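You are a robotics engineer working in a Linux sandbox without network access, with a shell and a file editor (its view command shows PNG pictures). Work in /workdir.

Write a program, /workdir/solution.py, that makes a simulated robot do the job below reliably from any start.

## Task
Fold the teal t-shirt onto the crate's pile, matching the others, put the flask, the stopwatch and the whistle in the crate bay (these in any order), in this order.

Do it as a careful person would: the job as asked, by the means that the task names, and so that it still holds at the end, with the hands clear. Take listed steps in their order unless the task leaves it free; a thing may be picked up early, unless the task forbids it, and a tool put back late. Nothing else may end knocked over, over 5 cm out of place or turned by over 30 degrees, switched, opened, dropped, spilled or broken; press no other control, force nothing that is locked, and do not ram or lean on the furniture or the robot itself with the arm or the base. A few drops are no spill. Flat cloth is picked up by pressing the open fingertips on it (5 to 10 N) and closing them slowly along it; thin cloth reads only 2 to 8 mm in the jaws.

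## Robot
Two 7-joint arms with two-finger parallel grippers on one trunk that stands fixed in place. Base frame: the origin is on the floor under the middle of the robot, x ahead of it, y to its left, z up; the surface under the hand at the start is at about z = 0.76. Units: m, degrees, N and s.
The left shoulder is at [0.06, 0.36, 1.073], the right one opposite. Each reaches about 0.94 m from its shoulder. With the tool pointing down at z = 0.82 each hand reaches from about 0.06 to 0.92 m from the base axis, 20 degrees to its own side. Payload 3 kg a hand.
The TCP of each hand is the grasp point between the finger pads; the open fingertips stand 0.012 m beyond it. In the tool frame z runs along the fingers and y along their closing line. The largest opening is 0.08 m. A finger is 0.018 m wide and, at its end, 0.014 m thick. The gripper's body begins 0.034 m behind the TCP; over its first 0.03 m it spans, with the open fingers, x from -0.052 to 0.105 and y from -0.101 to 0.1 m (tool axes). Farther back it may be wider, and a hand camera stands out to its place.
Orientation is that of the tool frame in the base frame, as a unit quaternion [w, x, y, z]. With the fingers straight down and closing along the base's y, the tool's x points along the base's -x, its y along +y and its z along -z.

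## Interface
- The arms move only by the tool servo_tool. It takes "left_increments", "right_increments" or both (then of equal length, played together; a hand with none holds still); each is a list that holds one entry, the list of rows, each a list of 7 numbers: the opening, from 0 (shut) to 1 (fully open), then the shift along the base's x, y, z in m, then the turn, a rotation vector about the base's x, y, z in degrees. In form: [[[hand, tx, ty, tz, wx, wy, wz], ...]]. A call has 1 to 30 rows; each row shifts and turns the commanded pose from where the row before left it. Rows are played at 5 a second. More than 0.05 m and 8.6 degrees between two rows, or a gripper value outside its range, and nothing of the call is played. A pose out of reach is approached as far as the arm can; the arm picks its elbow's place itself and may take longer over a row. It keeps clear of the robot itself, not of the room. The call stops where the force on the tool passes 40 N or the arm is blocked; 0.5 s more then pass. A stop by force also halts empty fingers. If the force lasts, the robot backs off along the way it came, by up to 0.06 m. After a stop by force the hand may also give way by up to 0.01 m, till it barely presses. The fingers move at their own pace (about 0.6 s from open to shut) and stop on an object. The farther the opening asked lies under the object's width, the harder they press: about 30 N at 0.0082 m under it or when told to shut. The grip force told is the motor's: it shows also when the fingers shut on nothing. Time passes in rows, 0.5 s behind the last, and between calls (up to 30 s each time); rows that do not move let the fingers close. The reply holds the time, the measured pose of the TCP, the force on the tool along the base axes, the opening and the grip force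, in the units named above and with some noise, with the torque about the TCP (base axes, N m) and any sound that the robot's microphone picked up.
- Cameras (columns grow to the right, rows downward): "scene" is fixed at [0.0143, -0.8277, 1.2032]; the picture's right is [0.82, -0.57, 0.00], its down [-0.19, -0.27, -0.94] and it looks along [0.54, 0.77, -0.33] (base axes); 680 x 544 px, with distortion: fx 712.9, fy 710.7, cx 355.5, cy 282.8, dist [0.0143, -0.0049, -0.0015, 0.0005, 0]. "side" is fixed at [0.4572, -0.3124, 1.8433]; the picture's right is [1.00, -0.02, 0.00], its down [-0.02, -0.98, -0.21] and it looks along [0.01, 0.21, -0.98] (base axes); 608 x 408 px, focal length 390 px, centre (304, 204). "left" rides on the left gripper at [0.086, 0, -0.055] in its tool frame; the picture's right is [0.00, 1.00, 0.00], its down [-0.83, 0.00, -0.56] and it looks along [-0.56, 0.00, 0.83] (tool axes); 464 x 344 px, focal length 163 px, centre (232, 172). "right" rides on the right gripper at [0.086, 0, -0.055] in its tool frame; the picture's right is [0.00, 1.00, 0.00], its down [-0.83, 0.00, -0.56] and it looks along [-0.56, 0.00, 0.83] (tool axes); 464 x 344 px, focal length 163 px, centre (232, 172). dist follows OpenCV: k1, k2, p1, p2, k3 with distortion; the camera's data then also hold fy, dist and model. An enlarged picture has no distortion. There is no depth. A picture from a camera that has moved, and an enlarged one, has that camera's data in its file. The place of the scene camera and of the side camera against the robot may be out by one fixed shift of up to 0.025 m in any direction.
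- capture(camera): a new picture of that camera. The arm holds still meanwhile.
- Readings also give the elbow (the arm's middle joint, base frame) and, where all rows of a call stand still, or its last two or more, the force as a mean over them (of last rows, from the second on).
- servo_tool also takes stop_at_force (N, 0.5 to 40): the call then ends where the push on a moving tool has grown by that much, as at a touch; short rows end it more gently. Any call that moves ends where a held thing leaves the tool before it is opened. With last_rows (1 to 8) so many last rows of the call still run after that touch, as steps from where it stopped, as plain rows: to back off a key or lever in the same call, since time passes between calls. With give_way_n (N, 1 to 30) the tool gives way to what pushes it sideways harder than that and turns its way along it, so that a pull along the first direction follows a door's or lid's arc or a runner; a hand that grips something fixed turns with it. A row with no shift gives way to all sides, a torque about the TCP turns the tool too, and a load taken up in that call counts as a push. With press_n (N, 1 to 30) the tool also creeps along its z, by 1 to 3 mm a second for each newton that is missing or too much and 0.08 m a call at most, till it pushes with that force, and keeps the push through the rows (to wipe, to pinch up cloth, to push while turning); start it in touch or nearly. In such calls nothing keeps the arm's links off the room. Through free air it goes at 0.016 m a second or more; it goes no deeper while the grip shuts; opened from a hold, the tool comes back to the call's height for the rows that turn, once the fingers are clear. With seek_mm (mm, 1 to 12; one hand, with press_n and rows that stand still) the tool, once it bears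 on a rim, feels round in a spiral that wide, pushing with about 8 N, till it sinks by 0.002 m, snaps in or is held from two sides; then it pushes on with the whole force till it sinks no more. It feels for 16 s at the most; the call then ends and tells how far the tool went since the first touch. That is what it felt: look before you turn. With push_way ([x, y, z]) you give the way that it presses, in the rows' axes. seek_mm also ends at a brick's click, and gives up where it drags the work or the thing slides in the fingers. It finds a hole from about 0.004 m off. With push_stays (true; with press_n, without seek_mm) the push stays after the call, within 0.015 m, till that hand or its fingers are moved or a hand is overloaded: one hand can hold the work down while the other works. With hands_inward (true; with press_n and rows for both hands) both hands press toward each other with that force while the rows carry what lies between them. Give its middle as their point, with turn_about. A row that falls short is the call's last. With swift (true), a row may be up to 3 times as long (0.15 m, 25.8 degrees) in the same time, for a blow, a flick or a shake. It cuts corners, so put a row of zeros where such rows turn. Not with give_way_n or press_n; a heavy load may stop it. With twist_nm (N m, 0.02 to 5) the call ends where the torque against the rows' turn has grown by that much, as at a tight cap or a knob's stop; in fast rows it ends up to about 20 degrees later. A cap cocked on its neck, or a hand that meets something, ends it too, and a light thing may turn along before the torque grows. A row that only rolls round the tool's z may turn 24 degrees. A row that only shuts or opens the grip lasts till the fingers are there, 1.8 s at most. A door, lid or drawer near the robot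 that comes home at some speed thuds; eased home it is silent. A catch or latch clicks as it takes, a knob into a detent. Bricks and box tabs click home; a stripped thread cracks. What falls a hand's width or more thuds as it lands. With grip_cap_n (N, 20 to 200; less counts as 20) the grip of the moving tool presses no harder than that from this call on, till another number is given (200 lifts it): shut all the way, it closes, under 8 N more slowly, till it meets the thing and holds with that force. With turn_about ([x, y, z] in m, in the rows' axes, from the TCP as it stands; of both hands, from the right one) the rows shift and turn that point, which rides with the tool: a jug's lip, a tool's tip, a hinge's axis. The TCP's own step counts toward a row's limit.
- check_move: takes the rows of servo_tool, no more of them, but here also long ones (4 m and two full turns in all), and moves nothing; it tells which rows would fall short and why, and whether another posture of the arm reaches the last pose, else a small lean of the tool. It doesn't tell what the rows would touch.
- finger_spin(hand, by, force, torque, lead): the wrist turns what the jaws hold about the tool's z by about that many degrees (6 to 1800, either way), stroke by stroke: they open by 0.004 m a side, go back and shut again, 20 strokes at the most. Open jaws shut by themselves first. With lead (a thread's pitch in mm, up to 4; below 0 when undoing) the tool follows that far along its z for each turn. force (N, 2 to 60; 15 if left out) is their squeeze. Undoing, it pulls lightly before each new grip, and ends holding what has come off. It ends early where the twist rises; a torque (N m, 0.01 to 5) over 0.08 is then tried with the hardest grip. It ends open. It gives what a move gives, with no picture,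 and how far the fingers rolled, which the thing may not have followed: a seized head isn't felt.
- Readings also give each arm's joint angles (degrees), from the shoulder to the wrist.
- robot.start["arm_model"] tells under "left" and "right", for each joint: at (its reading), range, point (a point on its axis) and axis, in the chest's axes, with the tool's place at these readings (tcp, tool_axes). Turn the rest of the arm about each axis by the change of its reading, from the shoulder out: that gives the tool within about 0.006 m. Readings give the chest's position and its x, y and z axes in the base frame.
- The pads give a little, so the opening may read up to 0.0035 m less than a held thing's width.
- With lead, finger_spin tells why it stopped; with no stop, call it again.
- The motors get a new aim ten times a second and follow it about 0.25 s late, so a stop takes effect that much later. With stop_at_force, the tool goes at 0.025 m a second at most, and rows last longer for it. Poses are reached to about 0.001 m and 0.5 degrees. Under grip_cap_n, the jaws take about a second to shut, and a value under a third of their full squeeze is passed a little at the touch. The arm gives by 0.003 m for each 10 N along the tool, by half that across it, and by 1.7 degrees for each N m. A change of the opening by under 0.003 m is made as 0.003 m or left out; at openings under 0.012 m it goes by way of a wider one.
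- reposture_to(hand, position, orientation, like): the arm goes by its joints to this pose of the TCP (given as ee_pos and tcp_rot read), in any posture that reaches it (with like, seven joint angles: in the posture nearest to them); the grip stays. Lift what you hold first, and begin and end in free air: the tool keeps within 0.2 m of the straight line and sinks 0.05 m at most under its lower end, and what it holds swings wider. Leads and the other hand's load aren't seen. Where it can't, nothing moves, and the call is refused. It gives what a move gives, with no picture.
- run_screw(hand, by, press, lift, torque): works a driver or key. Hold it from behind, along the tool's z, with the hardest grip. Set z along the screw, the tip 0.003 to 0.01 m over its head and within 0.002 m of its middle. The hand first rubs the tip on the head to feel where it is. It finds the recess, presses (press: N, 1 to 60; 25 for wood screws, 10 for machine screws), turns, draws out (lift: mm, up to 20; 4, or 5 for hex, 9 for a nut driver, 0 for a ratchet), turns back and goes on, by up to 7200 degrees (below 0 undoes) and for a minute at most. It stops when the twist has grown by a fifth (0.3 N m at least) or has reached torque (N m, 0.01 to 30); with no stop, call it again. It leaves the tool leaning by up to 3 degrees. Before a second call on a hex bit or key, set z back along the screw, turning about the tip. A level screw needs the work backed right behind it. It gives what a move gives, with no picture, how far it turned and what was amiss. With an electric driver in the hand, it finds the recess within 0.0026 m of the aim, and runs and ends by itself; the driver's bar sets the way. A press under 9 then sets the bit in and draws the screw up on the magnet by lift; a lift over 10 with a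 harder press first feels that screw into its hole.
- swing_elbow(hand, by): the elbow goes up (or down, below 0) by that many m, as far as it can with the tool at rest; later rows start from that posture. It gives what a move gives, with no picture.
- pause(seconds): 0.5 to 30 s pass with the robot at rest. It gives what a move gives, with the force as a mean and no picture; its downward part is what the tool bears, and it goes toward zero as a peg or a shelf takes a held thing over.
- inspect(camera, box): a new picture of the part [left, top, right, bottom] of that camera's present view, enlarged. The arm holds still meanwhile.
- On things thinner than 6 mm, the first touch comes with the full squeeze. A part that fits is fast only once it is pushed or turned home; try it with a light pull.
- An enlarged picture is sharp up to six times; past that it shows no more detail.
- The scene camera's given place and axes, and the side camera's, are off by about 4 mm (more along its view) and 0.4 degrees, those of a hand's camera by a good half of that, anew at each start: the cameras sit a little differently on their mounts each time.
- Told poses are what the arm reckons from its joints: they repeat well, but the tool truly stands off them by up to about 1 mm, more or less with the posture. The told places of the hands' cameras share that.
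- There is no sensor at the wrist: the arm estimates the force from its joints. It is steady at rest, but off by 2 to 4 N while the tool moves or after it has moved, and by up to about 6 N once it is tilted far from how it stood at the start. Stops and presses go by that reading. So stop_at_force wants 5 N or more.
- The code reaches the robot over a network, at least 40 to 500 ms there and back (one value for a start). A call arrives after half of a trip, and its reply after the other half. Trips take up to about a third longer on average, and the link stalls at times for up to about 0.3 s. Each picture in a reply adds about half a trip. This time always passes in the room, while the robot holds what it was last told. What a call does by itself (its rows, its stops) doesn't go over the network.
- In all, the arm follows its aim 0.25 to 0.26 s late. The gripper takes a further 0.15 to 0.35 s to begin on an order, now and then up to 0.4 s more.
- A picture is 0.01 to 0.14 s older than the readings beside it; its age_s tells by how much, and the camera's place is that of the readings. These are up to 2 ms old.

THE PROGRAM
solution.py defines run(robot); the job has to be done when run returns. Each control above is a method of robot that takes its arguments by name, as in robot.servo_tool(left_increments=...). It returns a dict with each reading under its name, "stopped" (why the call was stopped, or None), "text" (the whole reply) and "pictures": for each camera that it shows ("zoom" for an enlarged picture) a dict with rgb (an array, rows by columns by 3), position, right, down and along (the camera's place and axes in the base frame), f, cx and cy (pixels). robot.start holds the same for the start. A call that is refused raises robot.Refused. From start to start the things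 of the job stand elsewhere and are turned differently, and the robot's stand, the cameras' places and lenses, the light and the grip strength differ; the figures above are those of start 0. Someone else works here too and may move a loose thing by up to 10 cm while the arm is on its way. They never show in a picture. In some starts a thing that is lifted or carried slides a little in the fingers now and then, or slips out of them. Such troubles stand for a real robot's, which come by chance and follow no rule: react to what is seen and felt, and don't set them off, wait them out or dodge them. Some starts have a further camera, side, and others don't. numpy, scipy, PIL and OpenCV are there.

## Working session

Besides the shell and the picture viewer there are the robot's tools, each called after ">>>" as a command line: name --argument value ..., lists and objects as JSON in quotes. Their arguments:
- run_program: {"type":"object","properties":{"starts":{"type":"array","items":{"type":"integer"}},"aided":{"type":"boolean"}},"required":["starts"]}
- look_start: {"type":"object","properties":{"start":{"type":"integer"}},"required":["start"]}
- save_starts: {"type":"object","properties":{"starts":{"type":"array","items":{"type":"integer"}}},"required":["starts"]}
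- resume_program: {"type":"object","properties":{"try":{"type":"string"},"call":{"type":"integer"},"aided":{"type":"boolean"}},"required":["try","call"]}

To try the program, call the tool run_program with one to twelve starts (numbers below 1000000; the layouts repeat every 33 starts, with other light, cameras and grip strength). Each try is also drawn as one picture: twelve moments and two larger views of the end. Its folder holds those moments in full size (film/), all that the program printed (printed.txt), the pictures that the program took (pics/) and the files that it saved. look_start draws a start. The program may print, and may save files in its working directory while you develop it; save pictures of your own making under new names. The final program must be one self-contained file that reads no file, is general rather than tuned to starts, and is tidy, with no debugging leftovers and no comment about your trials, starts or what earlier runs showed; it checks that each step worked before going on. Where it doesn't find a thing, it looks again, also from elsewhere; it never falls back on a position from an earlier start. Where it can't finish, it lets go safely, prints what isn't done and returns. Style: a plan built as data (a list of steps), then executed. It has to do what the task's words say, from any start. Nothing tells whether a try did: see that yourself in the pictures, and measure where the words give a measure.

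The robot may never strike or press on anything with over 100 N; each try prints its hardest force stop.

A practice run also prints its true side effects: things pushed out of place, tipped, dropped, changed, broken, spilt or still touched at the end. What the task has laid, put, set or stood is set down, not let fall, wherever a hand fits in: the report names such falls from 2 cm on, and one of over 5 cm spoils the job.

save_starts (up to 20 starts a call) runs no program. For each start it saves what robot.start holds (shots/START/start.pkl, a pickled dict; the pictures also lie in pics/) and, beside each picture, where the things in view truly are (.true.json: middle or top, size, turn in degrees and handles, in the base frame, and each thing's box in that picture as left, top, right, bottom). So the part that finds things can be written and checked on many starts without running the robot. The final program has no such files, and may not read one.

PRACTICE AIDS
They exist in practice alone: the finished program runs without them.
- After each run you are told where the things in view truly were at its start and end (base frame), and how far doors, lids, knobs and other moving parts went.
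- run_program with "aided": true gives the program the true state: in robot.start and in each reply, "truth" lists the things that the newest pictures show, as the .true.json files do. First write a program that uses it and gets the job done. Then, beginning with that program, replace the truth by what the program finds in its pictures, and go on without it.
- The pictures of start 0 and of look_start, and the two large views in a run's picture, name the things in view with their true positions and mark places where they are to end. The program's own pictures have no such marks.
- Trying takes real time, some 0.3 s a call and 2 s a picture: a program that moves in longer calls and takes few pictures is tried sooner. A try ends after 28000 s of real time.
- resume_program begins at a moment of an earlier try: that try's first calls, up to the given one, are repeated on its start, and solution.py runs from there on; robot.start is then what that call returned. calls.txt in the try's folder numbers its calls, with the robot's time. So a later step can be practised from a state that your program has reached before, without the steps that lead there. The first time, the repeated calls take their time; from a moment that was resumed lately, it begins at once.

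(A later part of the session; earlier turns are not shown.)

View /workdir/tmp/a.png

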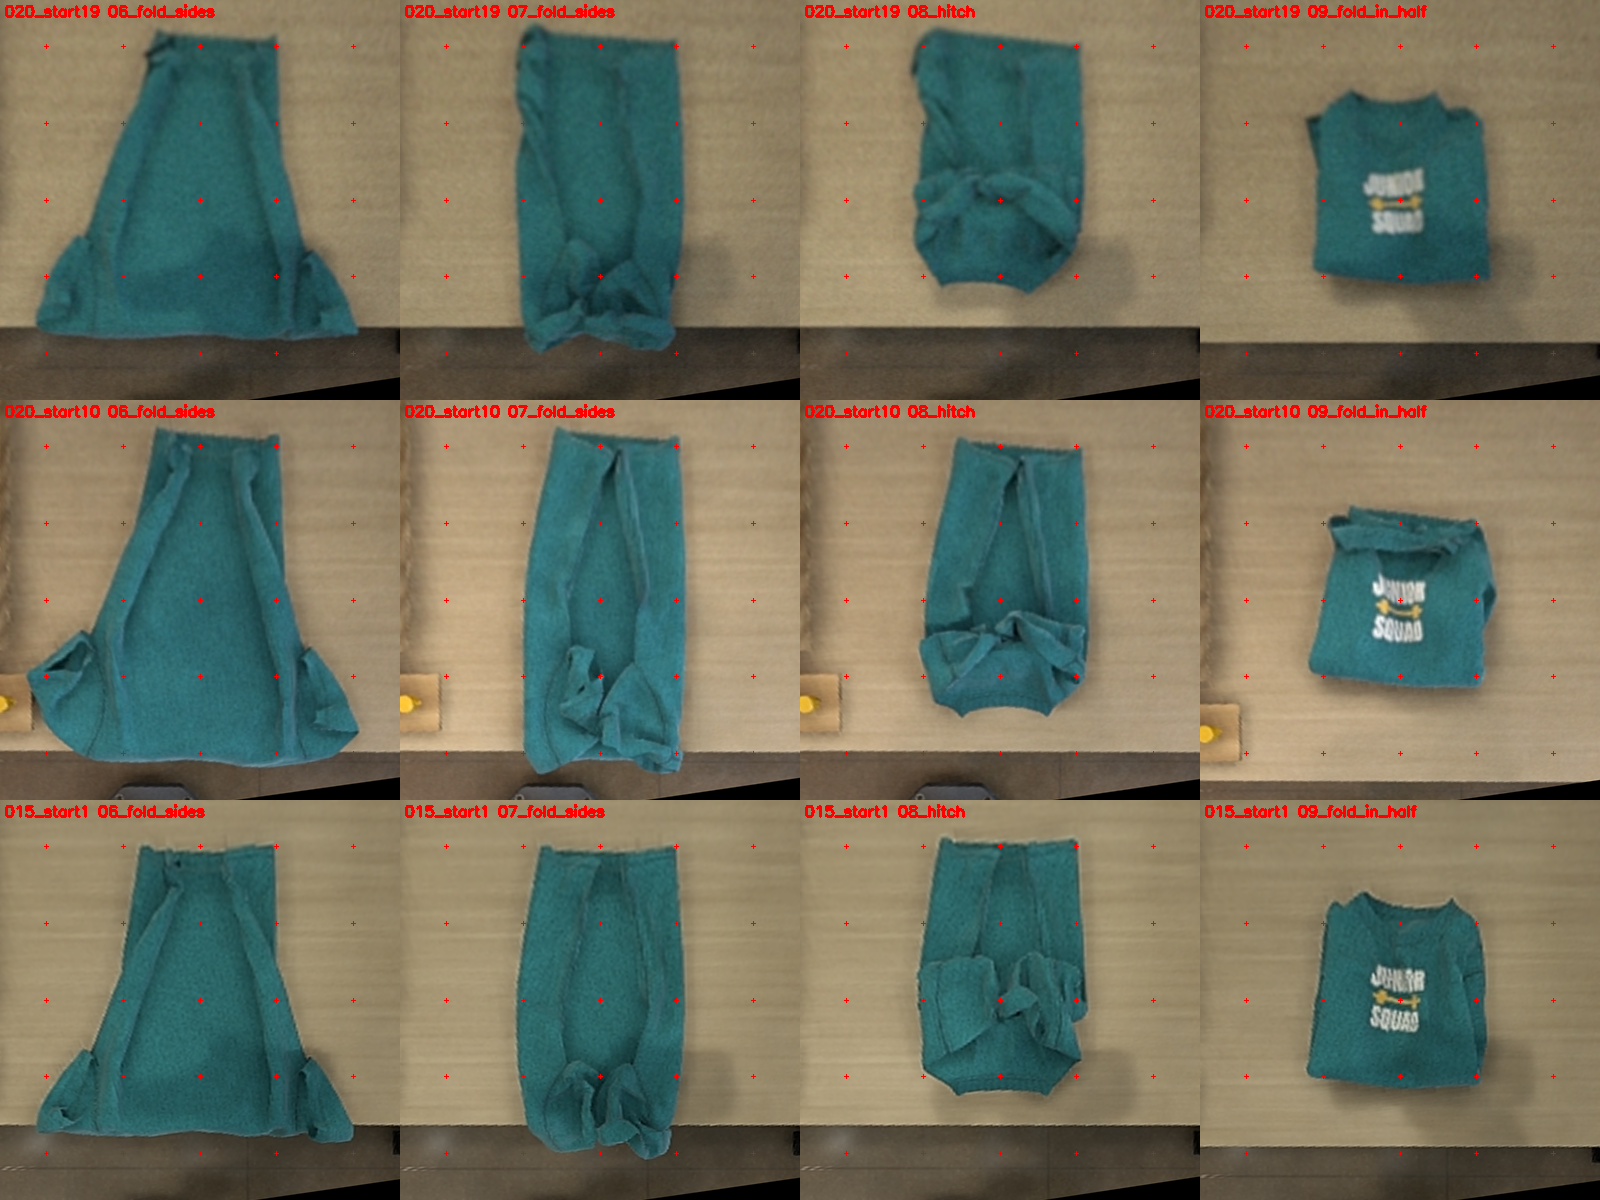

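```bash
cd /workdir; wc -l src/*; cat src/a_motion.py
```

```text
  185 src/a_motion.py
  239 src/b_vision.py
   94 src/c_room.py
  128 src/d_gear.py
   95 src/e_cloth.py
  180 src/f_shirt.py
   96 src/g_pile.py
 1017 total
import numpy as np
import cv2
from scipy import ndimage
from scipy.spatial.transform import Rotation

HANDS = ('left', 'right')
SHOULDER = {'left': np.array([0.06, 0.36, 1.073]), 'right': np.array([0.06, -0.36, 1.073])}
YAW_RANGE = {'left': (-200.0, 110.0), 'right': (-110.0, 200.0)}
ARM_FOLDED, ARM_SPAN = 0.24, 0.712
TABLE, BAY_FLOOR, BAY_RIM, LOW_RIM, PILE_TOP = 0.76, 0.768, 0.815, 0.79, 0.809
BOARD, FLASK_HEIGHT, PILE_AHEAD = 0.769, 0.134, 0.196
DOWN = np.diag([-1.0, 1.0, -1.0])
ROW_SHIFT, ROW_TURN = 0.048, 8.0
BODY = np.array([[x, y, -0.036] for x in (-0.036, 0.036) for y in (-0.1, -0.05, 0.0, 0.05, 0.1)]
                + [[0.105, y, -0.034] for y in (-0.025, 0.025)] + [[-0.052, 0.0, -0.04]])


class Trouble(Exception):
    """A step cannot be finished."""


def tool(p):
    """Tool axes of a pose [x, y, z, yaw, lean x, lean y, opening]; the fingers point towards the lean."""
    lean, turn = (cv2.Rodrigues(np.radians(v))[0] for v in ([p[5], -p[4], 0.0], [0.0, 0.0, p[3]]))
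    return lean @ turn @ DOWN


def pose(xy, z, yaw, lean=(0.0, 0.0), grip=0.0):
    return np.array([xy[0], xy[1], z, yaw, lean[0], lean[1], grip], float)


def unit(v):
    v = np.asarray(v, float)
    return v / max(np.linalg.norm(v), 1e-9)


def heading(v):
    return np.degrees(np.arctan2(v[1], v[0]))


def direction(angle):
    return np.array([np.cos(np.radians(angle)), np.sin(np.radians(angle))])


def wrap(angle, period=360.0):
    return (angle + period / 2) % period - period / 2


def other(hand):
    return HANDS[1 - HANDS.index(hand)]


def stretch(hand, p):
    """Distance from the shoulder to the wrist at pose p."""
    along = tool(p)[:, 2]
    out = p[:3] - 0.2069 * along - SHOULDER[hand]
    return np.linalg.norm(out - 0.088 * unit(out - (out @ along) * along))


def slack(hand, p):
    """By how many metres the wrist stays inside the arm's span at pose p."""
    return ARM_SPAN - stretch(hand, p)


def ease(hand, p):
    """Like slack, but also small where the arm has to fold up tightly."""
    return min(slack(hand, p), stretch(hand, p) - ARM_FOLDED)


def body(p):
    """Points on the outside of the gripper's body and camera."""
    return p[:3] + BODY @ tool(p).T


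def bearing(hand, xy):
    return heading(np.asarray(xy[:2]) - SHOULDER[hand][:2])


def wrist_allows(hand, xy, yaw):
    low, high = YAW_RANGE[hand]
    return low <= yaw - bearing(hand, xy) <= high


def reach(hand, xy, z, yaw, grip=0.0, level=False, floor=TABLE, lean=(0.0, 0.0)):
    """The pose at this place that leans least from the given lean; level keeps the closing line level."""
    best, most_room = pose(xy, z, yaw, lean, grip), -np.inf
    cramped = stretch(hand, best) < ARM_FOLDED
    out, along = direction(bearing(hand, xy)) * (-1 if cramped else 1), direction(yaw)
    along = along if along @ out >= 0 or (cramped and level) else -along
    for angle in range(0, 25 if cramped else 67, 2):
        for way in [along] if level else [out, unit(out + along), along]:
            p = pose(xy, z, yaw, np.add(lean, angle * way), grip)
            room = ease(hand, p)
            if room > most_room and (angle == 0 or body(p)[:, 2].min() > floor + 0.007):
                best, most_room = p, room
                if room >= 0:
                    return p
    return best


class Arms:
    """Moves both arms through waypoints of the form [x, y, z, yaw, lean x, lean y, opening]."""

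    def __init__(self, robot):
        self.robot = robot
        self.reading = robot.start
        self.aim = {h: pose(self.place(h), self.place(h)[2], 0.0, grip=1.0) for h in HANDS}

    def place(self, hand):
        return np.array(self.reading[hand + '_ee_pos'], float)

    def axes(self, hand):
        w, x, y, z = self.reading[hand + '_tcp_rot']
        return Rotation.from_quat([x, y, z, w]).as_matrix()

    def width(self, hand):
        return self.reading[hand + '_width']

    def at(self, hand, **change):
        """The hand's present aim, with some of its entries changed."""
        p = self.aim[hand].copy()
        for name, value in change.items():
            p[('x', 'y', 'z', 'yaw', 'lean_x', 'lean_y', 'grip').index(name)] = value
        return p

    def send(self, rows, **options):
        lists = {h + '_increments': [[[float(v) for v in row] for row in r]] for h, r in rows.items()}
        self.reading = self.robot.servo_tool(**lists, **options)
        return self.reading['stopped']

    def follow(self, legs, **options):
        """Each leg is a dict of goal poses by hand, with 'step' (m a row) and 'rows' (at least) if wanted."""
        hands = [h for h in HANDS if any(h in leg for leg in legs)]
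        scale = 3.0 if options.get('swift') else 1.0
        track = {h: [self.aim[h]] for h in hands}
        for leg in legs:
            moves = {h: np.asarray(leg.get(h, track[h][-1]), float) - track[h][-1] for h in hands}
            step = min(leg.get('step', 1.0), ROW_SHIFT * scale)
            count = max(max(np.linalg.norm(m[:3]) / step, np.hypot(abs(m[3]) + 0.3 * np.hypot(m[4], m[5]), np.hypot(m[4], m[5])) / ROW_TURN / scale) for m in moves.values())
            count = max(int(np.ceil(count - 1e-6)), leg.get('rows', 1))
            for h in hands:
                first = track[h][-1]
                track[h] += [first + moves[h] * (i + 1) / count for i in range(count)]
        total = len(track[hands[0]]) - 1
        for begin in range(1, total + 1, 27):
            part = {h: track[h][begin:begin + 27] for h in hands}
            rows = {h: self.rows_through(h, part[h], scale) for h in hands}
            longest = max(len(r) for r in rows.values())
            rows = {h: [[r[0][0], 0, 0, 0, 0, 0, 0]] * (longest - len(r)) + r for h, r in rows.items()}
            stopped = self.send(rows, **options)
            for h in hands:
                self.aim[h] = part[h][-1].copy()
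                if stopped or np.linalg.norm(self.place(h) - self.aim[h][:3]) > 0.02:
                    self.settle_aim(h, part[h])
                    stopped = stopped or 'short of the goal'
            if stopped:
                return stopped
        return None

    def settle_aim(self, hand, poses):
        """After a move that ended early, take the aim from where the hand really is."""
        now, axes = self.place(hand), self.axes(hand)
        near = min(poses, key=lambda p: np.linalg.norm(p[:3] - now) + 0.1 * np.linalg.norm(tool(p) - axes))
        lean = np.degrees(np.arccos(np.clip(-axes[2, 2], -1, 1))) * unit(axes[:2, 2])
        upright = DOWN @ tool(pose(now, 0.0, 0.0, lean)).T @ axes
        yaw = heading(upright[:2, 1]) - 90.0
        self.aim[hand] = pose(now, now[2], near[3] + wrap(yaw - near[3]), lean, near[6])

    def rows_through(self, hand, poses, scale):
        place, axes, rows = self.place(hand), self.axes(hand), []
        for p in poses:
            goal = tool(p)
            shift, turn = p[:3] - place, Rotation.from_matrix(goal @ axes.T).as_rotvec(degrees=True)
            over = max(np.linalg.norm(shift) / 0.0497, np.linalg.norm(turn) / 8.55) / scale
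            parts = max(int(np.ceil(over)), 1)
            rows += [[np.clip(p[6], 0, 1), *(shift / parts), *(turn / parts)]] * parts
            place, axes = p[:3], goal
        return rows

    def pinch(self, hands, push=7):
        """Presses the open fingertips on the cloth and closes them slowly along it."""
        steps = [1, 1, 1, 1, 1, 0.8, 0.6, 0.4, 0.2, 0, 0]
        self.send({h: [[self.aim[h][6] * s, 0, 0, 0, 0, 0, 0] for s in steps] for h in hands}, press_n=push, push_way=[0, 0, -1])
        for h in hands:
            self.aim[h][:3], self.aim[h][6] = self.place(h), 0.0
```

```bash
cd /workdir; cat src/c_room.py src/d_gear.py
```

```text
class Room(Arms):
    """Looks round, and keeps what it has found."""

    def __init__(self, robot):
        super().__init__(robot)
        self.bay = self.edge = None

    def go(self, *legs, **options):
        return self.follow(legs, **options)

    def untwist(self, hand):
        """Brings the elbow back over the line from shoulder to wrist; the hand must be in free air."""
        joints, p = self.reading[hand + '_joint angles'], self.aim[hand]
        if abs(joints[2]) < 18 or p[2] < 0.95:
            return
        side, way = (1 if hand == 'right' else -1), bearing(hand, p)
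        like = [side * way, joints[1], 0.0, joints[3], 0.0, joints[5], float(np.clip(side * (way - p[3]), -200, 200))]
        try:
            self.reading = self.robot.reposture_to(hand=hand, position=list(self.reading[hand + '_ee_pos']), orientation=list(self.reading[hand + '_tcp_rot']), like=[float(a) for a in like])
        except self.robot.Refused:
            pass

    def rest(self, hand):
        return pose([0.40, 0.46 if hand == 'left' else -0.50], 1.15, 0.0, grip=self.aim[hand][6])

    def travel(self, goals, clear=0.97):
        """Takes empty hands to their goals over everything on the table; a hand without a goal makes room."""
        goals = {h: goals[h] if h in goals else self.rest(h) for h in HANDS}
        goals = {h: p for h, p in goals.items() if abs(p - self.aim[h]).max() > 0.002}
        far = [h for h, p in goals.items() if np.linalg.norm(p[:2] - self.aim[h][:2]) > 0.12 or abs(p[3] - self.aim[h][3]) > 30]
        legs = [{h: self.at(h, z=clear) for h in far if self.aim[h][2] < clear - 0.01},
                {h: np.array([*p[:2], max(p[2], clear) if h in far else p[2], *p[3:]]) for h, p in goals.items()},
                {h: goals[h] for h in far if goals[h][2] < clear}]
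        stopped = self.go(*filter(None, legs)) if goals else None
        for h in goals:
            self.untwist(h)
        return stopped

    def best_hand(self, *places):
        """The hand that works most easily at all these places."""
        def comfort(hand):
            return min(0.06, *(ease(hand, pose(xy, 0.88, 0.0)) for xy in places)) - 0.01 * np.linalg.norm(places[-1] - SHOULDER[hand][:2])
        return max(HANDS, key=comfort)

    def picture(self, hand):
        return View(self.robot.capture(camera=hand)['pictures'][hand])

    def close_up(self, hand, view, xy, z, radius):
        """An enlarged picture round a place that the hand's last view shows."""
        corners = view.pixel(xy + radius * direction(np.arange(0, 360, 45)).T, z)
        size = np.array(view.rgb.shape[1::-1])
        low, high = np.clip(corners.min(0), 0, size), np.clip(corners.max(0), 0, size)
        if (high - low).min() < 30:
            return view
        return View(self.robot.inspect(camera=hand, box=[int(v) for v in (*low, *high)])['pictures']['zoom'], view.wood)

    def look(self, xy, hand=None, z=1.2):
        """A view from above of the place xy."""
        hand = hand or self.best_hand(xy)
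        yaw = 0.5 * bearing(hand, xy)
        for tilt in (16, 12, 22, 8, 28, 4, 0, -5, -10, -15, -20, -28):
            p = pose(xy + (0.009 * tilt - 0.077) * direction(yaw), z, yaw, -tilt * direction(yaw), 1.0)
            if ease(hand, p) > 0.01:
                break
        self.travel({hand: p})
        return self.picture(hand)

    def survey(self):
        """Finds the crate and the table's edge."""
        for turn, x in ((0, 0.42), (45, 0.42), (-45, 0.42), (0, 0.55)):
            self.travel({h: pose([x, y], 1.3, turn, grip=1.0) for h, y in zip(HANDS, (0.33, -0.33))})
            leads = [find_crate(self.picture(h), np.array([0.65, y]), 0.66) for h, y in zip(HANDS, (0.33, -0.33))]
            for lead, _ in sorted(filter(None, leads), key=lambda fit: -fit[1]):
                for z in (1.14, 1.22):
                    view = self.look(lead.world(0.03, -0.03), z=z)
                    fit = find_crate(view, lead.world(PILE_AHEAD, 0), 0.3, lead)
                    self.edge = find_table_edge(view, fit[0]) if fit and fit[1] > 0.11 else None
                    if self.edge:
                        self.bay = fit[0]
                        return
        raise Trouble('the crate was not found')

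    def find_bay(self):
        """Measures the crate's place anew."""
        for z, x in ((1.14, 0.03), (1.22, 0.1), (1.1, -0.03)):
            view = self.look(self.bay.world(x, 0), z=z)
            fit = find_crate(view, self.bay.world(PILE_AHEAD, 0), 0.3, self.bay)
            if fit and fit[1] > 0.09:
                if np.linalg.norm(fit[0].origin - self.bay.origin) > 0.006 or abs(wrap(fit[0].yaw - self.bay.yaw)) > 1.5:
                    self.bay = fit[0]
                return
        self.survey()


GEAR = {
    'flask': dict(find=find_flask, width=(0.036, 0.056), opening=1.0, radius=0.026, slot=0.1, hold=0.108),
    'stopwatch': dict(find=find_stopwatch, width=(0.044, 0.058), opening=0.9, radius=0.034, slot=-0.033, hold=0.015),
    'whistle': dict(find=find_whistle, width=(0.011, 0.028), opening=0.47, radius=0.034, slot=-0.089, hold=0.015),
}


class Gear(Room):
    """Puts the small things in the crate's bay."""

    def in_bay(self, xy):
        return bool((abs(self.bay.local(xy)) < [0.05, 0.134]).all())

    def spot(self, name, view, hand, centre, radius):
        """Place and direction of a thing, taken from an enlarged picture where that shows it."""
        find = GEAR[name]['find']
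        rough = find(view, centre, radius)
        near = self.close_up(hand, view, rough[0] if rough else centre, BOARD + 0.02, 0.13 if rough else radius)
        return find(near, rough[0] if rough else centre, 0.04 if rough else radius) or rough

    def search(self, name):
        """Looks for a thing in front of the crate, then farther round it."""
        for x, y, z, radius in ((-0.08, 0.0, 1.1, 0.2), (-0.04, 0.15, 1.06, 0.2), (-0.04, -0.15, 1.06, 0.2), (0.0, 0.0, 1.2, 0.32),
                                (0.1, 0.3, 1.1, 0.25), (0.1, -0.3, 1.1, 0.25)):
            centre = self.bay.world(x, y)
            hand = self.best_hand(centre, self.bay.origin)
            view = self.look(centre, hand, z)
            found = self.spot(name, view, hand, centre, radius)
            if found:
                others = {n: GEAR[n]['find'](view, centre, radius) for n in GEAR if n != name}
                return found, {n: f[0] for n, f in others.items() if f}
        raise Trouble('the %s was not found' % name)

    def grasp_yaw(self, name, hand, xy, way, others):
        """The turn of the hand that grips the thing rightly and leaves the most room round fingers and body."""
        def room(yaw):
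            frame = Frame(xy, yaw)
            fingers = frame.world(*np.meshgrid([-0.01, 0.01], np.array([-1, 1]) * (0.04 * GEAR[name]['opening'] + 0.016)))
            gaps = [(abs(self.bay.local(fingers) - [0.144, 0.0]) - [0.2, 0.14]).max(-1).min()]
            for n, place in others.items():
                tall = n == 'flask'
                outline = body(pose(xy, 0.0, yaw))[:, :2] if tall else fingers
                gaps.append(np.linalg.norm(outline - place, axis=-1).min() - GEAR[n]['radius'])
            return min(*gaps, 0.02) - 1e-5 * abs(wrap(yaw - self.bay.yaw))
        offsets = {'flask': np.arange(0, 360, 15), 'whistle': (0, 180), 'stopwatch': (0, 15, -15, 30, -30, 180, 165, 195, 150, 210)}[name]
        yaws = [(self.bay.yaw if way is None else way) + o + 360 * k for o in offsets for k in (-2, -1, 0, 1)]
        yaws = [y for y in yaws if wrist_allows(hand, xy, y)]
        return max(yaws, key=lambda y: room(y) - 1e-5 * abs(y - self.bay.yaw))

    def touch_down(self, hand, lowest):
        """Lowers the hand till it, or what it holds, meets something, and eases off."""
        rows = [[self.aim[hand][6], 0, 0, -0.004, 0, 0, 0]] * min(max(int(np.ceil((self.place(hand)[2] - lowest) / 0.004)), 1), 28)
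        self.send({hand: rows}, stop_at_force=7)
        self.aim[hand][:3] = self.place(hand)

    def pick(self, name, hand, xy, way, others):
        """Takes the thing up; gives the height of the grip over its foot, or None if it is not in the hand."""
        kind = GEAR[name]
        for _ in range(4):
            yaw = self.grasp_yaw(name, hand, xy, way, others)
            self.travel({hand: reach(hand, xy, BOARD + kind['hold'] + 0.1, yaw, 1.0)})
            found = self.spot(name, self.picture(hand), hand, xy, 0.13)
            if not found:
                return None
            moved = np.linalg.norm(found[0] - xy)
            xy, way = found
            if moved < 0.015:
                break
        if way is not None:
            yaw = min((self.grasp_yaw(name, hand, xy, way, others) + 180 * k for k in (-2, -1, 0, 1, 2)), key=lambda y: abs(y - yaw))
        z = BOARD + kind['hold']
        above = [{hand: reach(hand, xy, z + rise, yaw, kind['opening'], True), 'step': 0.025, 'rows': 3} for rise in (0.05, 0.012 * (name != 'flask'))]
        if self.go(*above):
            return None
        if name != 'flask':
            self.touch_down(hand, TABLE + 0.008)
            self.go({hand: self.at(hand, z=self.aim[hand][2] + 0.002)})
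        height = self.aim[hand][2]
        self.go({hand: self.at(hand, grip=0.0), 'rows': 4}, grip_cap_n=40)
        if self.holds(name, hand):
            self.go({hand: self.at(hand, z=height + 0.03), 'step': 0.015}, {hand: self.at(hand, z=height + 0.09)})
        return height if self.holds(name, hand) else None

    def holds(self, name, hand):
        low, high = GEAR[name]['width']
        return low < self.width(hand) < high

    def set_down(self, name, hand, height):
        """Lowers the thing in its slot; if it meets something on the way down, tries a little aside."""
        slot, floor = GEAR[name]['slot'], BAY_FLOOR + GEAR[name]['hold']
        xy = self.bay.world(0.0, slot)
        yaws = [y for y in self.bay.yaw + np.array([0, -180, 180]) if wrist_allows(hand, xy, y)]
        yaw = yaws[0] if abs(yaws[0] - bearing(hand, xy)) < 100 else yaws[-1]
        over = max(height + 0.09, 0.95)
        self.go({hand: self.at(hand, z=over)}, {hand: reach(hand, xy, over, yaw), 'step': 0.035})
        for x, y in ((0.0, 0.0), (0.0, -0.006), (-0.01, 0.005), (0.01, -0.004), (0.0, -0.012)):
            if not self.holds(name, hand):
                break
            xy = self.bay.world(x, slot + y * np.sign(slot if name != 'stopwatch' else 1))
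            self.go({hand: self.at(hand, z=max(self.aim[hand][2], floor + 0.06))}, {hand: reach(hand, xy, floor + 0.06, yaw, level=True), 'step': 0.025})
            self.touch_down(hand, floor - 0.02)
            if self.aim[hand][2] < floor + (0.02 if name == 'flask' else 0.009):
                break
        self.open_and_leave(hand)

    def open_and_leave(self, hand):
        grip = min((self.width(hand) + 0.008) / 0.08, 1.0)
        self.go({hand: self.at(hand, grip=grip), 'rows': 4})
        self.go({hand: self.at(hand, z=self.aim[hand][2] + 0.05), 'step': 0.02}, {hand: self.at(hand, z=max(self.aim[hand][2] + 0.06, 0.98))})

    def stow(self, name):
        """Puts one thing in the bay, and looks that it lies there."""
        for attempt in range(6):
            self.find_bay()
            (xy, way), others = self.search(name)
            if self.in_bay(xy):
                return
            if attempt == 5:
                break
            hand = self.best_hand(xy, self.bay.world(0.0, GEAR[name]['slot']), self.bay.origin)
            height = self.pick(name, hand, xy, way, others)
            if height is None:
                self.open_and_leave(hand)
            else:
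                self.set_down(name, hand, height)
        raise Trouble('the %s is not in the bay' % name)
```

```bash
cd /workdir; cat src/e_cloth.py src/f_shirt.py
```

```text
SIDE = {'left': 1, 'right': -1}


class Cloth(Gear):
    """Handles cloth; places are given in the frame of the table's edge."""

    def __init__(self, robot):
        super().__init__(robot)
        self.shirt = None

    def hold(self, hand, x, y, z, yaw=None, grip=0.0, level=False, inward=0.0, floor=TABLE):
        """A pose that reaches the place; if not told otherwise the fingers close along x and the camera points outwards."""
        yaw = -90.0 * SIDE[hand] if yaw is None else yaw
        return reach(hand, self.edge.world(x, y), z, self.edge.yaw + yaw, grip, level, floor, -inward * SIDE[hand] * self.edge.y)

    def pair(self, x, y, z, half, inward=0.0, floor=TABLE, turn=0.0, **pace):
        """A leg for both hands, each half to its side of the place."""
        places = {h: Frame((x, y), turn).world(0.0, SIDE[h] * half) for h in HANDS}
        return {**{h: self.hold(h, *xy, z, inward=inward, floor=floor) for h, xy in places.items()}, **pace}

    def farthest(self, leg_at, low=0.13, high=0.6):
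        """The largest x for which the hands reach the leg that leg_at makes of it."""
        for _ in range(8):
            x = (low + high) / 2
            leg = leg_at(x)
            low, high = (x, high) if min(slack(h, leg[h]) for h in HANDS if h in leg) >= 0 else (low, x)
        return low

    def see(self, x, y, z=0.768):
        """Takes the shirt's outline from above."""
        for height, aside in ((1.2, 0.0), (1.28, -0.15), (1.28, 0.15)):
            centre = np.array([x, y + aside])
            place = self.edge.world(*centre)
            hand = 'right' if slack('right', pose(place, 1.2, 0.0)) > -0.1 else 'left'
            self.shirt = find_shirt(self.look(place, hand, height), self.edge, self.bay, centre, z)
            if self.shirt:
                return self.shirt
        raise Trouble('the shirt was not found')

    def grab(self, spots, opening=0.5, z=0.78, push=8, inward=0.0, thickest=0.0062):
        """Pinches cloth; spots gives for each hand the place, the yaw and the way to go farther in after a miss."""
        todo, misses = list(spots), dict.fromkeys(spots, 0)
        for attempt in range(3):
            low = {h: self.hold(h, *(np.add(xy, 0.008 * misses[h] * np.array(deeper))), z, yaw, opening + 0.1 * misses[h], True, inward * (abs(yaw) == 90))
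                   for h, (xy, yaw, deeper) in spots.items() if h in todo}
            rise = {h: 0.07 if not attempt else 0.0 if self.has_cloth(h) else 0.02 for h in todo}
            self.go({**{h: p + [0, 0, rise[h], 0, 0, 0, 0] for h, p in low.items()}, 'rows': 3}, {**low, 'step': 0.035})
            if max(self.place(h)[2] for h in todo) > z + 0.025:
                break
            self.pinch(todo, push + attempt)
            misses = {h: n + (not self.has_cloth(h)) for h, n in misses.items()}
            todo = [h for h in todo if not self.has_cloth(h) or (self.width(h) > thickest and not attempt)]
            if not todo:
                return True
        self.let_go(list(spots))
        return False

    def has_cloth(self, hand):
        return 0.0012 < self.width(hand) < 0.016

    def approach(self, spots, opening, inward=0.0):
        """Brings empty hands over the places that they are to pinch."""
        wide = 0.06 * (len(spots) - 1)
        self.travel({h: self.hold(h, xy[0], xy[1] + SIDE[h] * wide, 0.96, yaw, opening, inward=inward) for h, (xy, yaw, _) in spots.items()})

    def let_go(self, hands, opening=0.4):
        self.go({**{h: self.at(h, grip=opening) for h in hands}, 'rows': 4}, {h: self.at(h, grip=opening, z=self.aim[h][2] + 0.07) for h in hands})

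    def fold_over(self, start, end):
        """With one hand, takes the cloth's edge at start and lays it down at end."""
        start, end = np.array(start), np.array(end)

        def effort(choice):
            hand, yaw = choice
            poses = [self.hold(hand, *start, 0.775, yaw, level=True), self.hold(hand, *end, 0.787, yaw)]
            short = sum(max(-slack(hand, p), 0) for p in poses) + (not wrist_allows(hand, poses[0], poses[0][3]))
            return 3000 * short + np.hypot(*poses[0][4:6]) + 0.3 * abs(wrap(yaw, 180)) + 0.05 * abs(yaw) + 8 * (hand == 'left')
        hand, yaw = min(((h, y) for h in HANDS for y in (0, 20, -20, 40, -40, -180 * SIDE[h])), key=effort)
        spots = {hand: (start, yaw, unit(end - start))}
        self.approach(spots, 0.5)
        if self.grab(spots):
            apex, foot = 0.4 * np.linalg.norm(end - start), self.aim[hand][2]
            self.go(*({hand: self.hold(hand, *(start + f * (end - start)), foot + f * (0.787 - foot) + k * apex, yaw), 'step': 0.035}
                      for f, k in ((0.15, 0.5), (0.5, 1.0), (0.85, 0.55), (1.0, 0.0))))
            self.let_go([hand])

    def carry(self, *legs):
        """Moves both hands with cloth in them; a leg that falls short does not keep the next ones from being tried."""
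        legs = list(legs)
        while legs and self.go(*legs) and all(map(self.has_cloth, HANDS)):
            gaps = [sum(np.linalg.norm(leg[h][:3] - self.place(h)) for h in HANDS) for leg in legs]
            legs = legs[int(np.argmin(gaps)) + 1:]
        return all(map(self.has_cloth, HANDS))


SHIRT_LENGTH, SHIRT_WIDTH, SLEEVE_LINE = 0.478, 0.344, -0.445


class Shirt(Cloth):
    """Spreads and folds the shirt."""

    line = hem = None

    def nearest_hang(self):
        """How near to the robot the hands can hold the shirt up."""
        return max(0.015, 0.325 - self.edge.origin @ self.edge.x)

    def least_lean(self, hand, xy, yaws=(-90, -80, -70, -60, -50)):
        """Of these yaws the first with which the hand pinches there nearly upright, else the best; and its lean."""
        def lean(yaw):
            p = self.hold(hand, *xy, 0.775, yaw, level=True)
            return np.hypot(p[4], p[5]) + 3000 * max(-slack(hand, p), 0)
        yaw = min(yaws, key=lambda y: max(lean(y), 20))
        return yaw, lean(yaw)

    def fetch(self, xy, least):
        """With the right hand, draws a place of the shirt to the left till the left hand reaches it; gives where it then lies."""
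        def handy(place):
            return self.least_lean('left', place)[1] < 30 and np.linalg.norm(self.edge.world(*place) - SHOULDER['right'][:2]) > 0.28
        shifts = sorted((np.array([k * d, d]) for d in np.arange(least, 0.3, 0.02) for k in (0.2, 0.0, 0.5, 0.8)), key=lambda s: round(s[1], 3))
        goal = next((xy + s for s in shifts if handy(xy + s)), xy)
        spots = {'right': (xy, 90, (0, -1))}
        if goal[1] > xy[1]:
            self.approach(spots, 0.45)
            if self.grab(spots, 0.45, 0.783, thickest=0.016):
                self.go({'right': self.at('right', z=0.79)}, {'right': self.hold('right', *(goal + [0, 0.008]), 0.785), 'step': 0.03})
                self.let_go(['right'])
            self.see(*self.shirt.middle, 0.765)
        return goal

    def take_sleeves(self, heaped):
        """Pinches the shirt's left and right ends; a heap is first drawn out by its near flap, which bares the other sleeve."""
        shirt = self.see(0.15, -0.55)
        left = self.fetch(shirt.near_flap(), 0.06) if heaped else self.fetch(shirt.tip((0, 1), 0.025), 0.0)
        shirt = self.shirt
        left, right = shirt.rim(left, (0, 1), 0.017), shirt.rim(shirt.tip((0, -1), 0.014), (0, -1), 0.011)
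        left[0], right[0] = max(left[0], 0.016), max(right[0], 0.016)
        yaw = self.least_lean('left', left)[0]
        spots = {'right': (right, 90, (0, 1)), 'left': (left, yaw, (0, -1))}
        if left[1] - right[1] < 0.16:
            return False
        self.approach(spots, 0.5, 12)
        if not self.grab(spots, 0.55, 0.783, inward=12, thickest=0.016):
            return False
        self.go({h: self.hold(h, *(xy + [0, 0.04 * SIDE[h]]), 0.86, yaw) for h, (xy, yaw, _) in spots.items()})
        return True

    def spread_front_up(self, heaped):
        """Hangs the shirt by its sleeves and draws it away over the table; tells whether the hem then lies straight."""
        if self.take_sleeves(heaped):
            x = self.nearest_hang()
            path = ((0.07, 1.05, 0.17), (0.0, 1.13, 0.225), (0.0, 1.04, 0.225), (0.04, 0.94, 0.225), (0.17, 0.85, 0.225), (0.315, 0.82, 0.225))
            if not self.carry(*(self.pair(x + ahead, SLEEVE_LINE, z, half) for ahead, z, half in path)):
                self.bring_back()
        self.let_go(HANDS, 0.7)
        shirt = self.see(0.19, SLEEVE_LINE)
        widths = [-np.diff(shirt.sides(shirt.near + x))[0] for x in (0.035, 0.1)]
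        return all(abs(w - SHIRT_WIDTH) < 0.022 for w in widths)

    def bring_back(self):
        """After a slip, lays what is still held down on the table."""
        for hand in filter(self.has_cloth, HANDS):
            self.go({other(hand): self.rest(other(hand))})
            self.go({hand: self.hold(hand, 0.36, SLEEVE_LINE + 0.1 * SIDE[hand], max(self.aim[hand][2], 1.0))},
                    {hand: self.hold(hand, 0.2, SLEEVE_LINE + 0.1 * SIDE[hand], 0.83), 'step': 0.035})

    def folding_place(self):
        """The line on which the shirt is best folded, and how far the hem can be drawn along it."""
        def hem(y):
            corner = max(self.farthest(lambda x: {h: self.hold(h, x, y + (0.04 if h == 'left' else 0.165), 0.775, -30 * SIDE[h], level=True)}) for h in HANDS)
            return min(self.farthest(lambda x: self.pair(x, y, 0.805, 0.156)), corner + 0.035, min(0.46 + 0.6 * self.nearest_hang(), 0.5))
        y = max((-0.45, -0.42, -0.39, -0.5, -0.55, -0.6), key=lambda y: hem(y) - 0.4 * abs(y + 0.45))
        return y, hem(y)

    def spread_front_down(self):
        """Hangs the shirt by its hem and lays it down away from the robot; tells whether it then lies flat."""
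        shirt, spots = self.shirt, {}
        for hand in HANDS:
            y = shirt.sides(shirt.near + 0.035)[HANDS.index(hand)] - SIDE[hand] * 0.017
            spots[hand] = (np.array([max(shirt.ends(y)[0] + 0.009, 0.016), y]), -90 * SIDE[hand], (1, 0))
        self.approach(spots, 0.62)
        if self.grab(spots, 0.62):
            half, (y, hem) = np.linalg.norm(spots['left'][0] - spots['right'][0]) / 2, self.folding_place()
            if hem < 0.46:
                path = ((-0.045, 1.25), (-0.015, 0.95), (0.085, 0.85), (hem, 0.805))
            else:
                path = ((0.015, 1.25), (0.025, 1.2), (0.285, 0.97), (hem, 0.795))
            first = self.nearest_hang()
            path = ((first + 0.1, 1.0), (max(first, 0.055), 1.27), *path)
            if not self.carry(*(self.pair(x, y, z, half, step=0.03 if z < 0.9 else 0.048) for x, z in path)):
                self.bring_back()
            self.let_go(HANDS)
        shirt = self.see(0.24, self.folding_place()[0])
        widths = [-np.diff(shirt.sides(shirt.far - x))[0] for x in (0.045, 0.1, 0.15)]
        return all(abs(w - SHIRT_WIDTH) < 0.022 for w in widths) and shirt.far - shirt.near > 0.3 and len(shirt.printed) < 150

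    def spread(self):
        for attempt in range(4):
            if (self.spread_front_up(attempt == 0) or attempt % 2) and self.spread_front_down():
                return
        raise Trouble('the shirt does not lie flat')

    def fold_side(self, x, side, crease, allowed, slant=0.0):
        """Folds the edge at x over a crease along the shirt, if it lies farther out than allowed."""
        out = side * (self.shirt.sides(x)[int(side < 0)] - self.line)
        if out > allowed:
            self.fold_over((x, self.line + side * (out - 0.008)), (max(x - slant, 0.027), self.line + side * (2 * crease - out + 0.004)))
        return out > allowed

    def look_along(self):
        return self.see(max(self.hem - 0.2, 0.16), self.line)

    def fold_at(self, x, crease, slant=0.0):
        for _ in range(3):
            if not any([self.fold_side(x, side, crease, 0.135, slant) for side in (1, -1)]):
                return
            self.look_along()

    def tuck(self, allowed=0.124):
        """Folds in whatever still sticks out at the sides."""
        for _ in range(3):
            xs = np.arange(max(self.shirt.near + 0.015, 0.027), self.shirt.far - 0.015, 0.005)
            out = ndimage.uniform_filter1d(np.array([self.shirt.sides(x) - self.line for x in xs]) * [1, -1], 3, axis=0)
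            if not any([self.fold_side(xs[out[:, k].argmax()], side, 0.1, allowed) for k, side in enumerate((1, -1))]):
                return
            self.look_along()

    def fold_sides(self):
        shirt = self.shirt
        self.line = shirt.sides(shirt.far - 0.07).mean()
        self.hem = max(shirt.ends(self.line)[1], shirt.near + SHIRT_LENGTH - 0.012 if shirt.near > 0.01 else 0.0)
        corner = self.farthest(lambda x: {'right': self.hold('right', x, self.line + 0.165, 0.775, 20, level=True, floor=TABLE + 0.004)})
        self.fold_at(np.clip(corner, self.hem - 0.06, self.hem - 0.035), 0.11)
        self.fold_at(max(self.hem - SHIRT_LENGTH + 0.14, 0.027), 0.1, 0.018)
        self.tuck()

    def take_pair(self, x_of, y, half, opening=0.5, z=0.783, push=8):
        """Pinches with both hands, each half to its side of y and at the x that x_of gives there; gives their middle."""
        spots = {h: (np.array([x_of(y + SIDE[h] * half), y + SIDE[h] * half]), -90 * SIDE[h], (1, 0)) for h in HANDS}
        self.approach(spots, opening, 12)
        if not self.grab(spots, opening, z, push, 12):
            raise Trouble('the shirt could not be pinched')
        return np.mean([self.edge.local(self.place(h))[0] for h in HANDS])

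    def hitch(self):
        """Draws a collar that hangs over the table's edge up onto the table."""
        by = 0.03 + SHIRT_LENGTH - self.hem
        x = self.take_pair(lambda y: 0.035, self.line, 0.085)
        self.carry(*(self.pair(x + ahead, self.line, z, 0.085, 12, step=0.03) for ahead, z in ((0.02, 0.81), (0.6 * by, 0.83), (by, 0.8))))
        self.let_go(HANDS)
        self.look_along()

    def fold_in_half(self):
        """Lays the collar on the hem; after a slip it takes the collar back and begins again."""
        for _ in range(3):
            for _ in range(2):
                if min(self.shirt.ends(self.line + y)[0] for y in (0.075, -0.075)) < 0.004:
                    self.hitch()
            left, right = self.shirt.sides(self.shirt.near + 0.035)
            y, half = (left + right) / 2, np.clip((left - right) / 2 - 0.013, 0.07, 0.086)
            x = self.take_pair(lambda y: max(self.shirt.ends(y)[0], 0.008) + 0.007, y, half, 0.55)
            end = min(self.hem - 0.033, self.farthest(lambda x: self.pair(x, self.line, 0.8, half, 12)))
            path = ((-0.415, 0.83), (-0.375, 0.89), (-0.28, 0.95), (-0.19, 0.96), (-0.05, 0.875), (0.0, 0.8))
            laid = self.carry(*(self.pair(end + ahead, self.line, z, half, 12, step=0.033) for ahead, z in path))
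            if not laid:
                self.go(self.pair(x, y, 0.8, half, 12, step=0.03))
            self.let_go(HANDS)
            if laid:
                self.see(end - 0.09, self.line, 0.778)
                return
            self.look_along()
            self.tuck()
        raise Trouble('the shirt kept slipping from the fingers')
```

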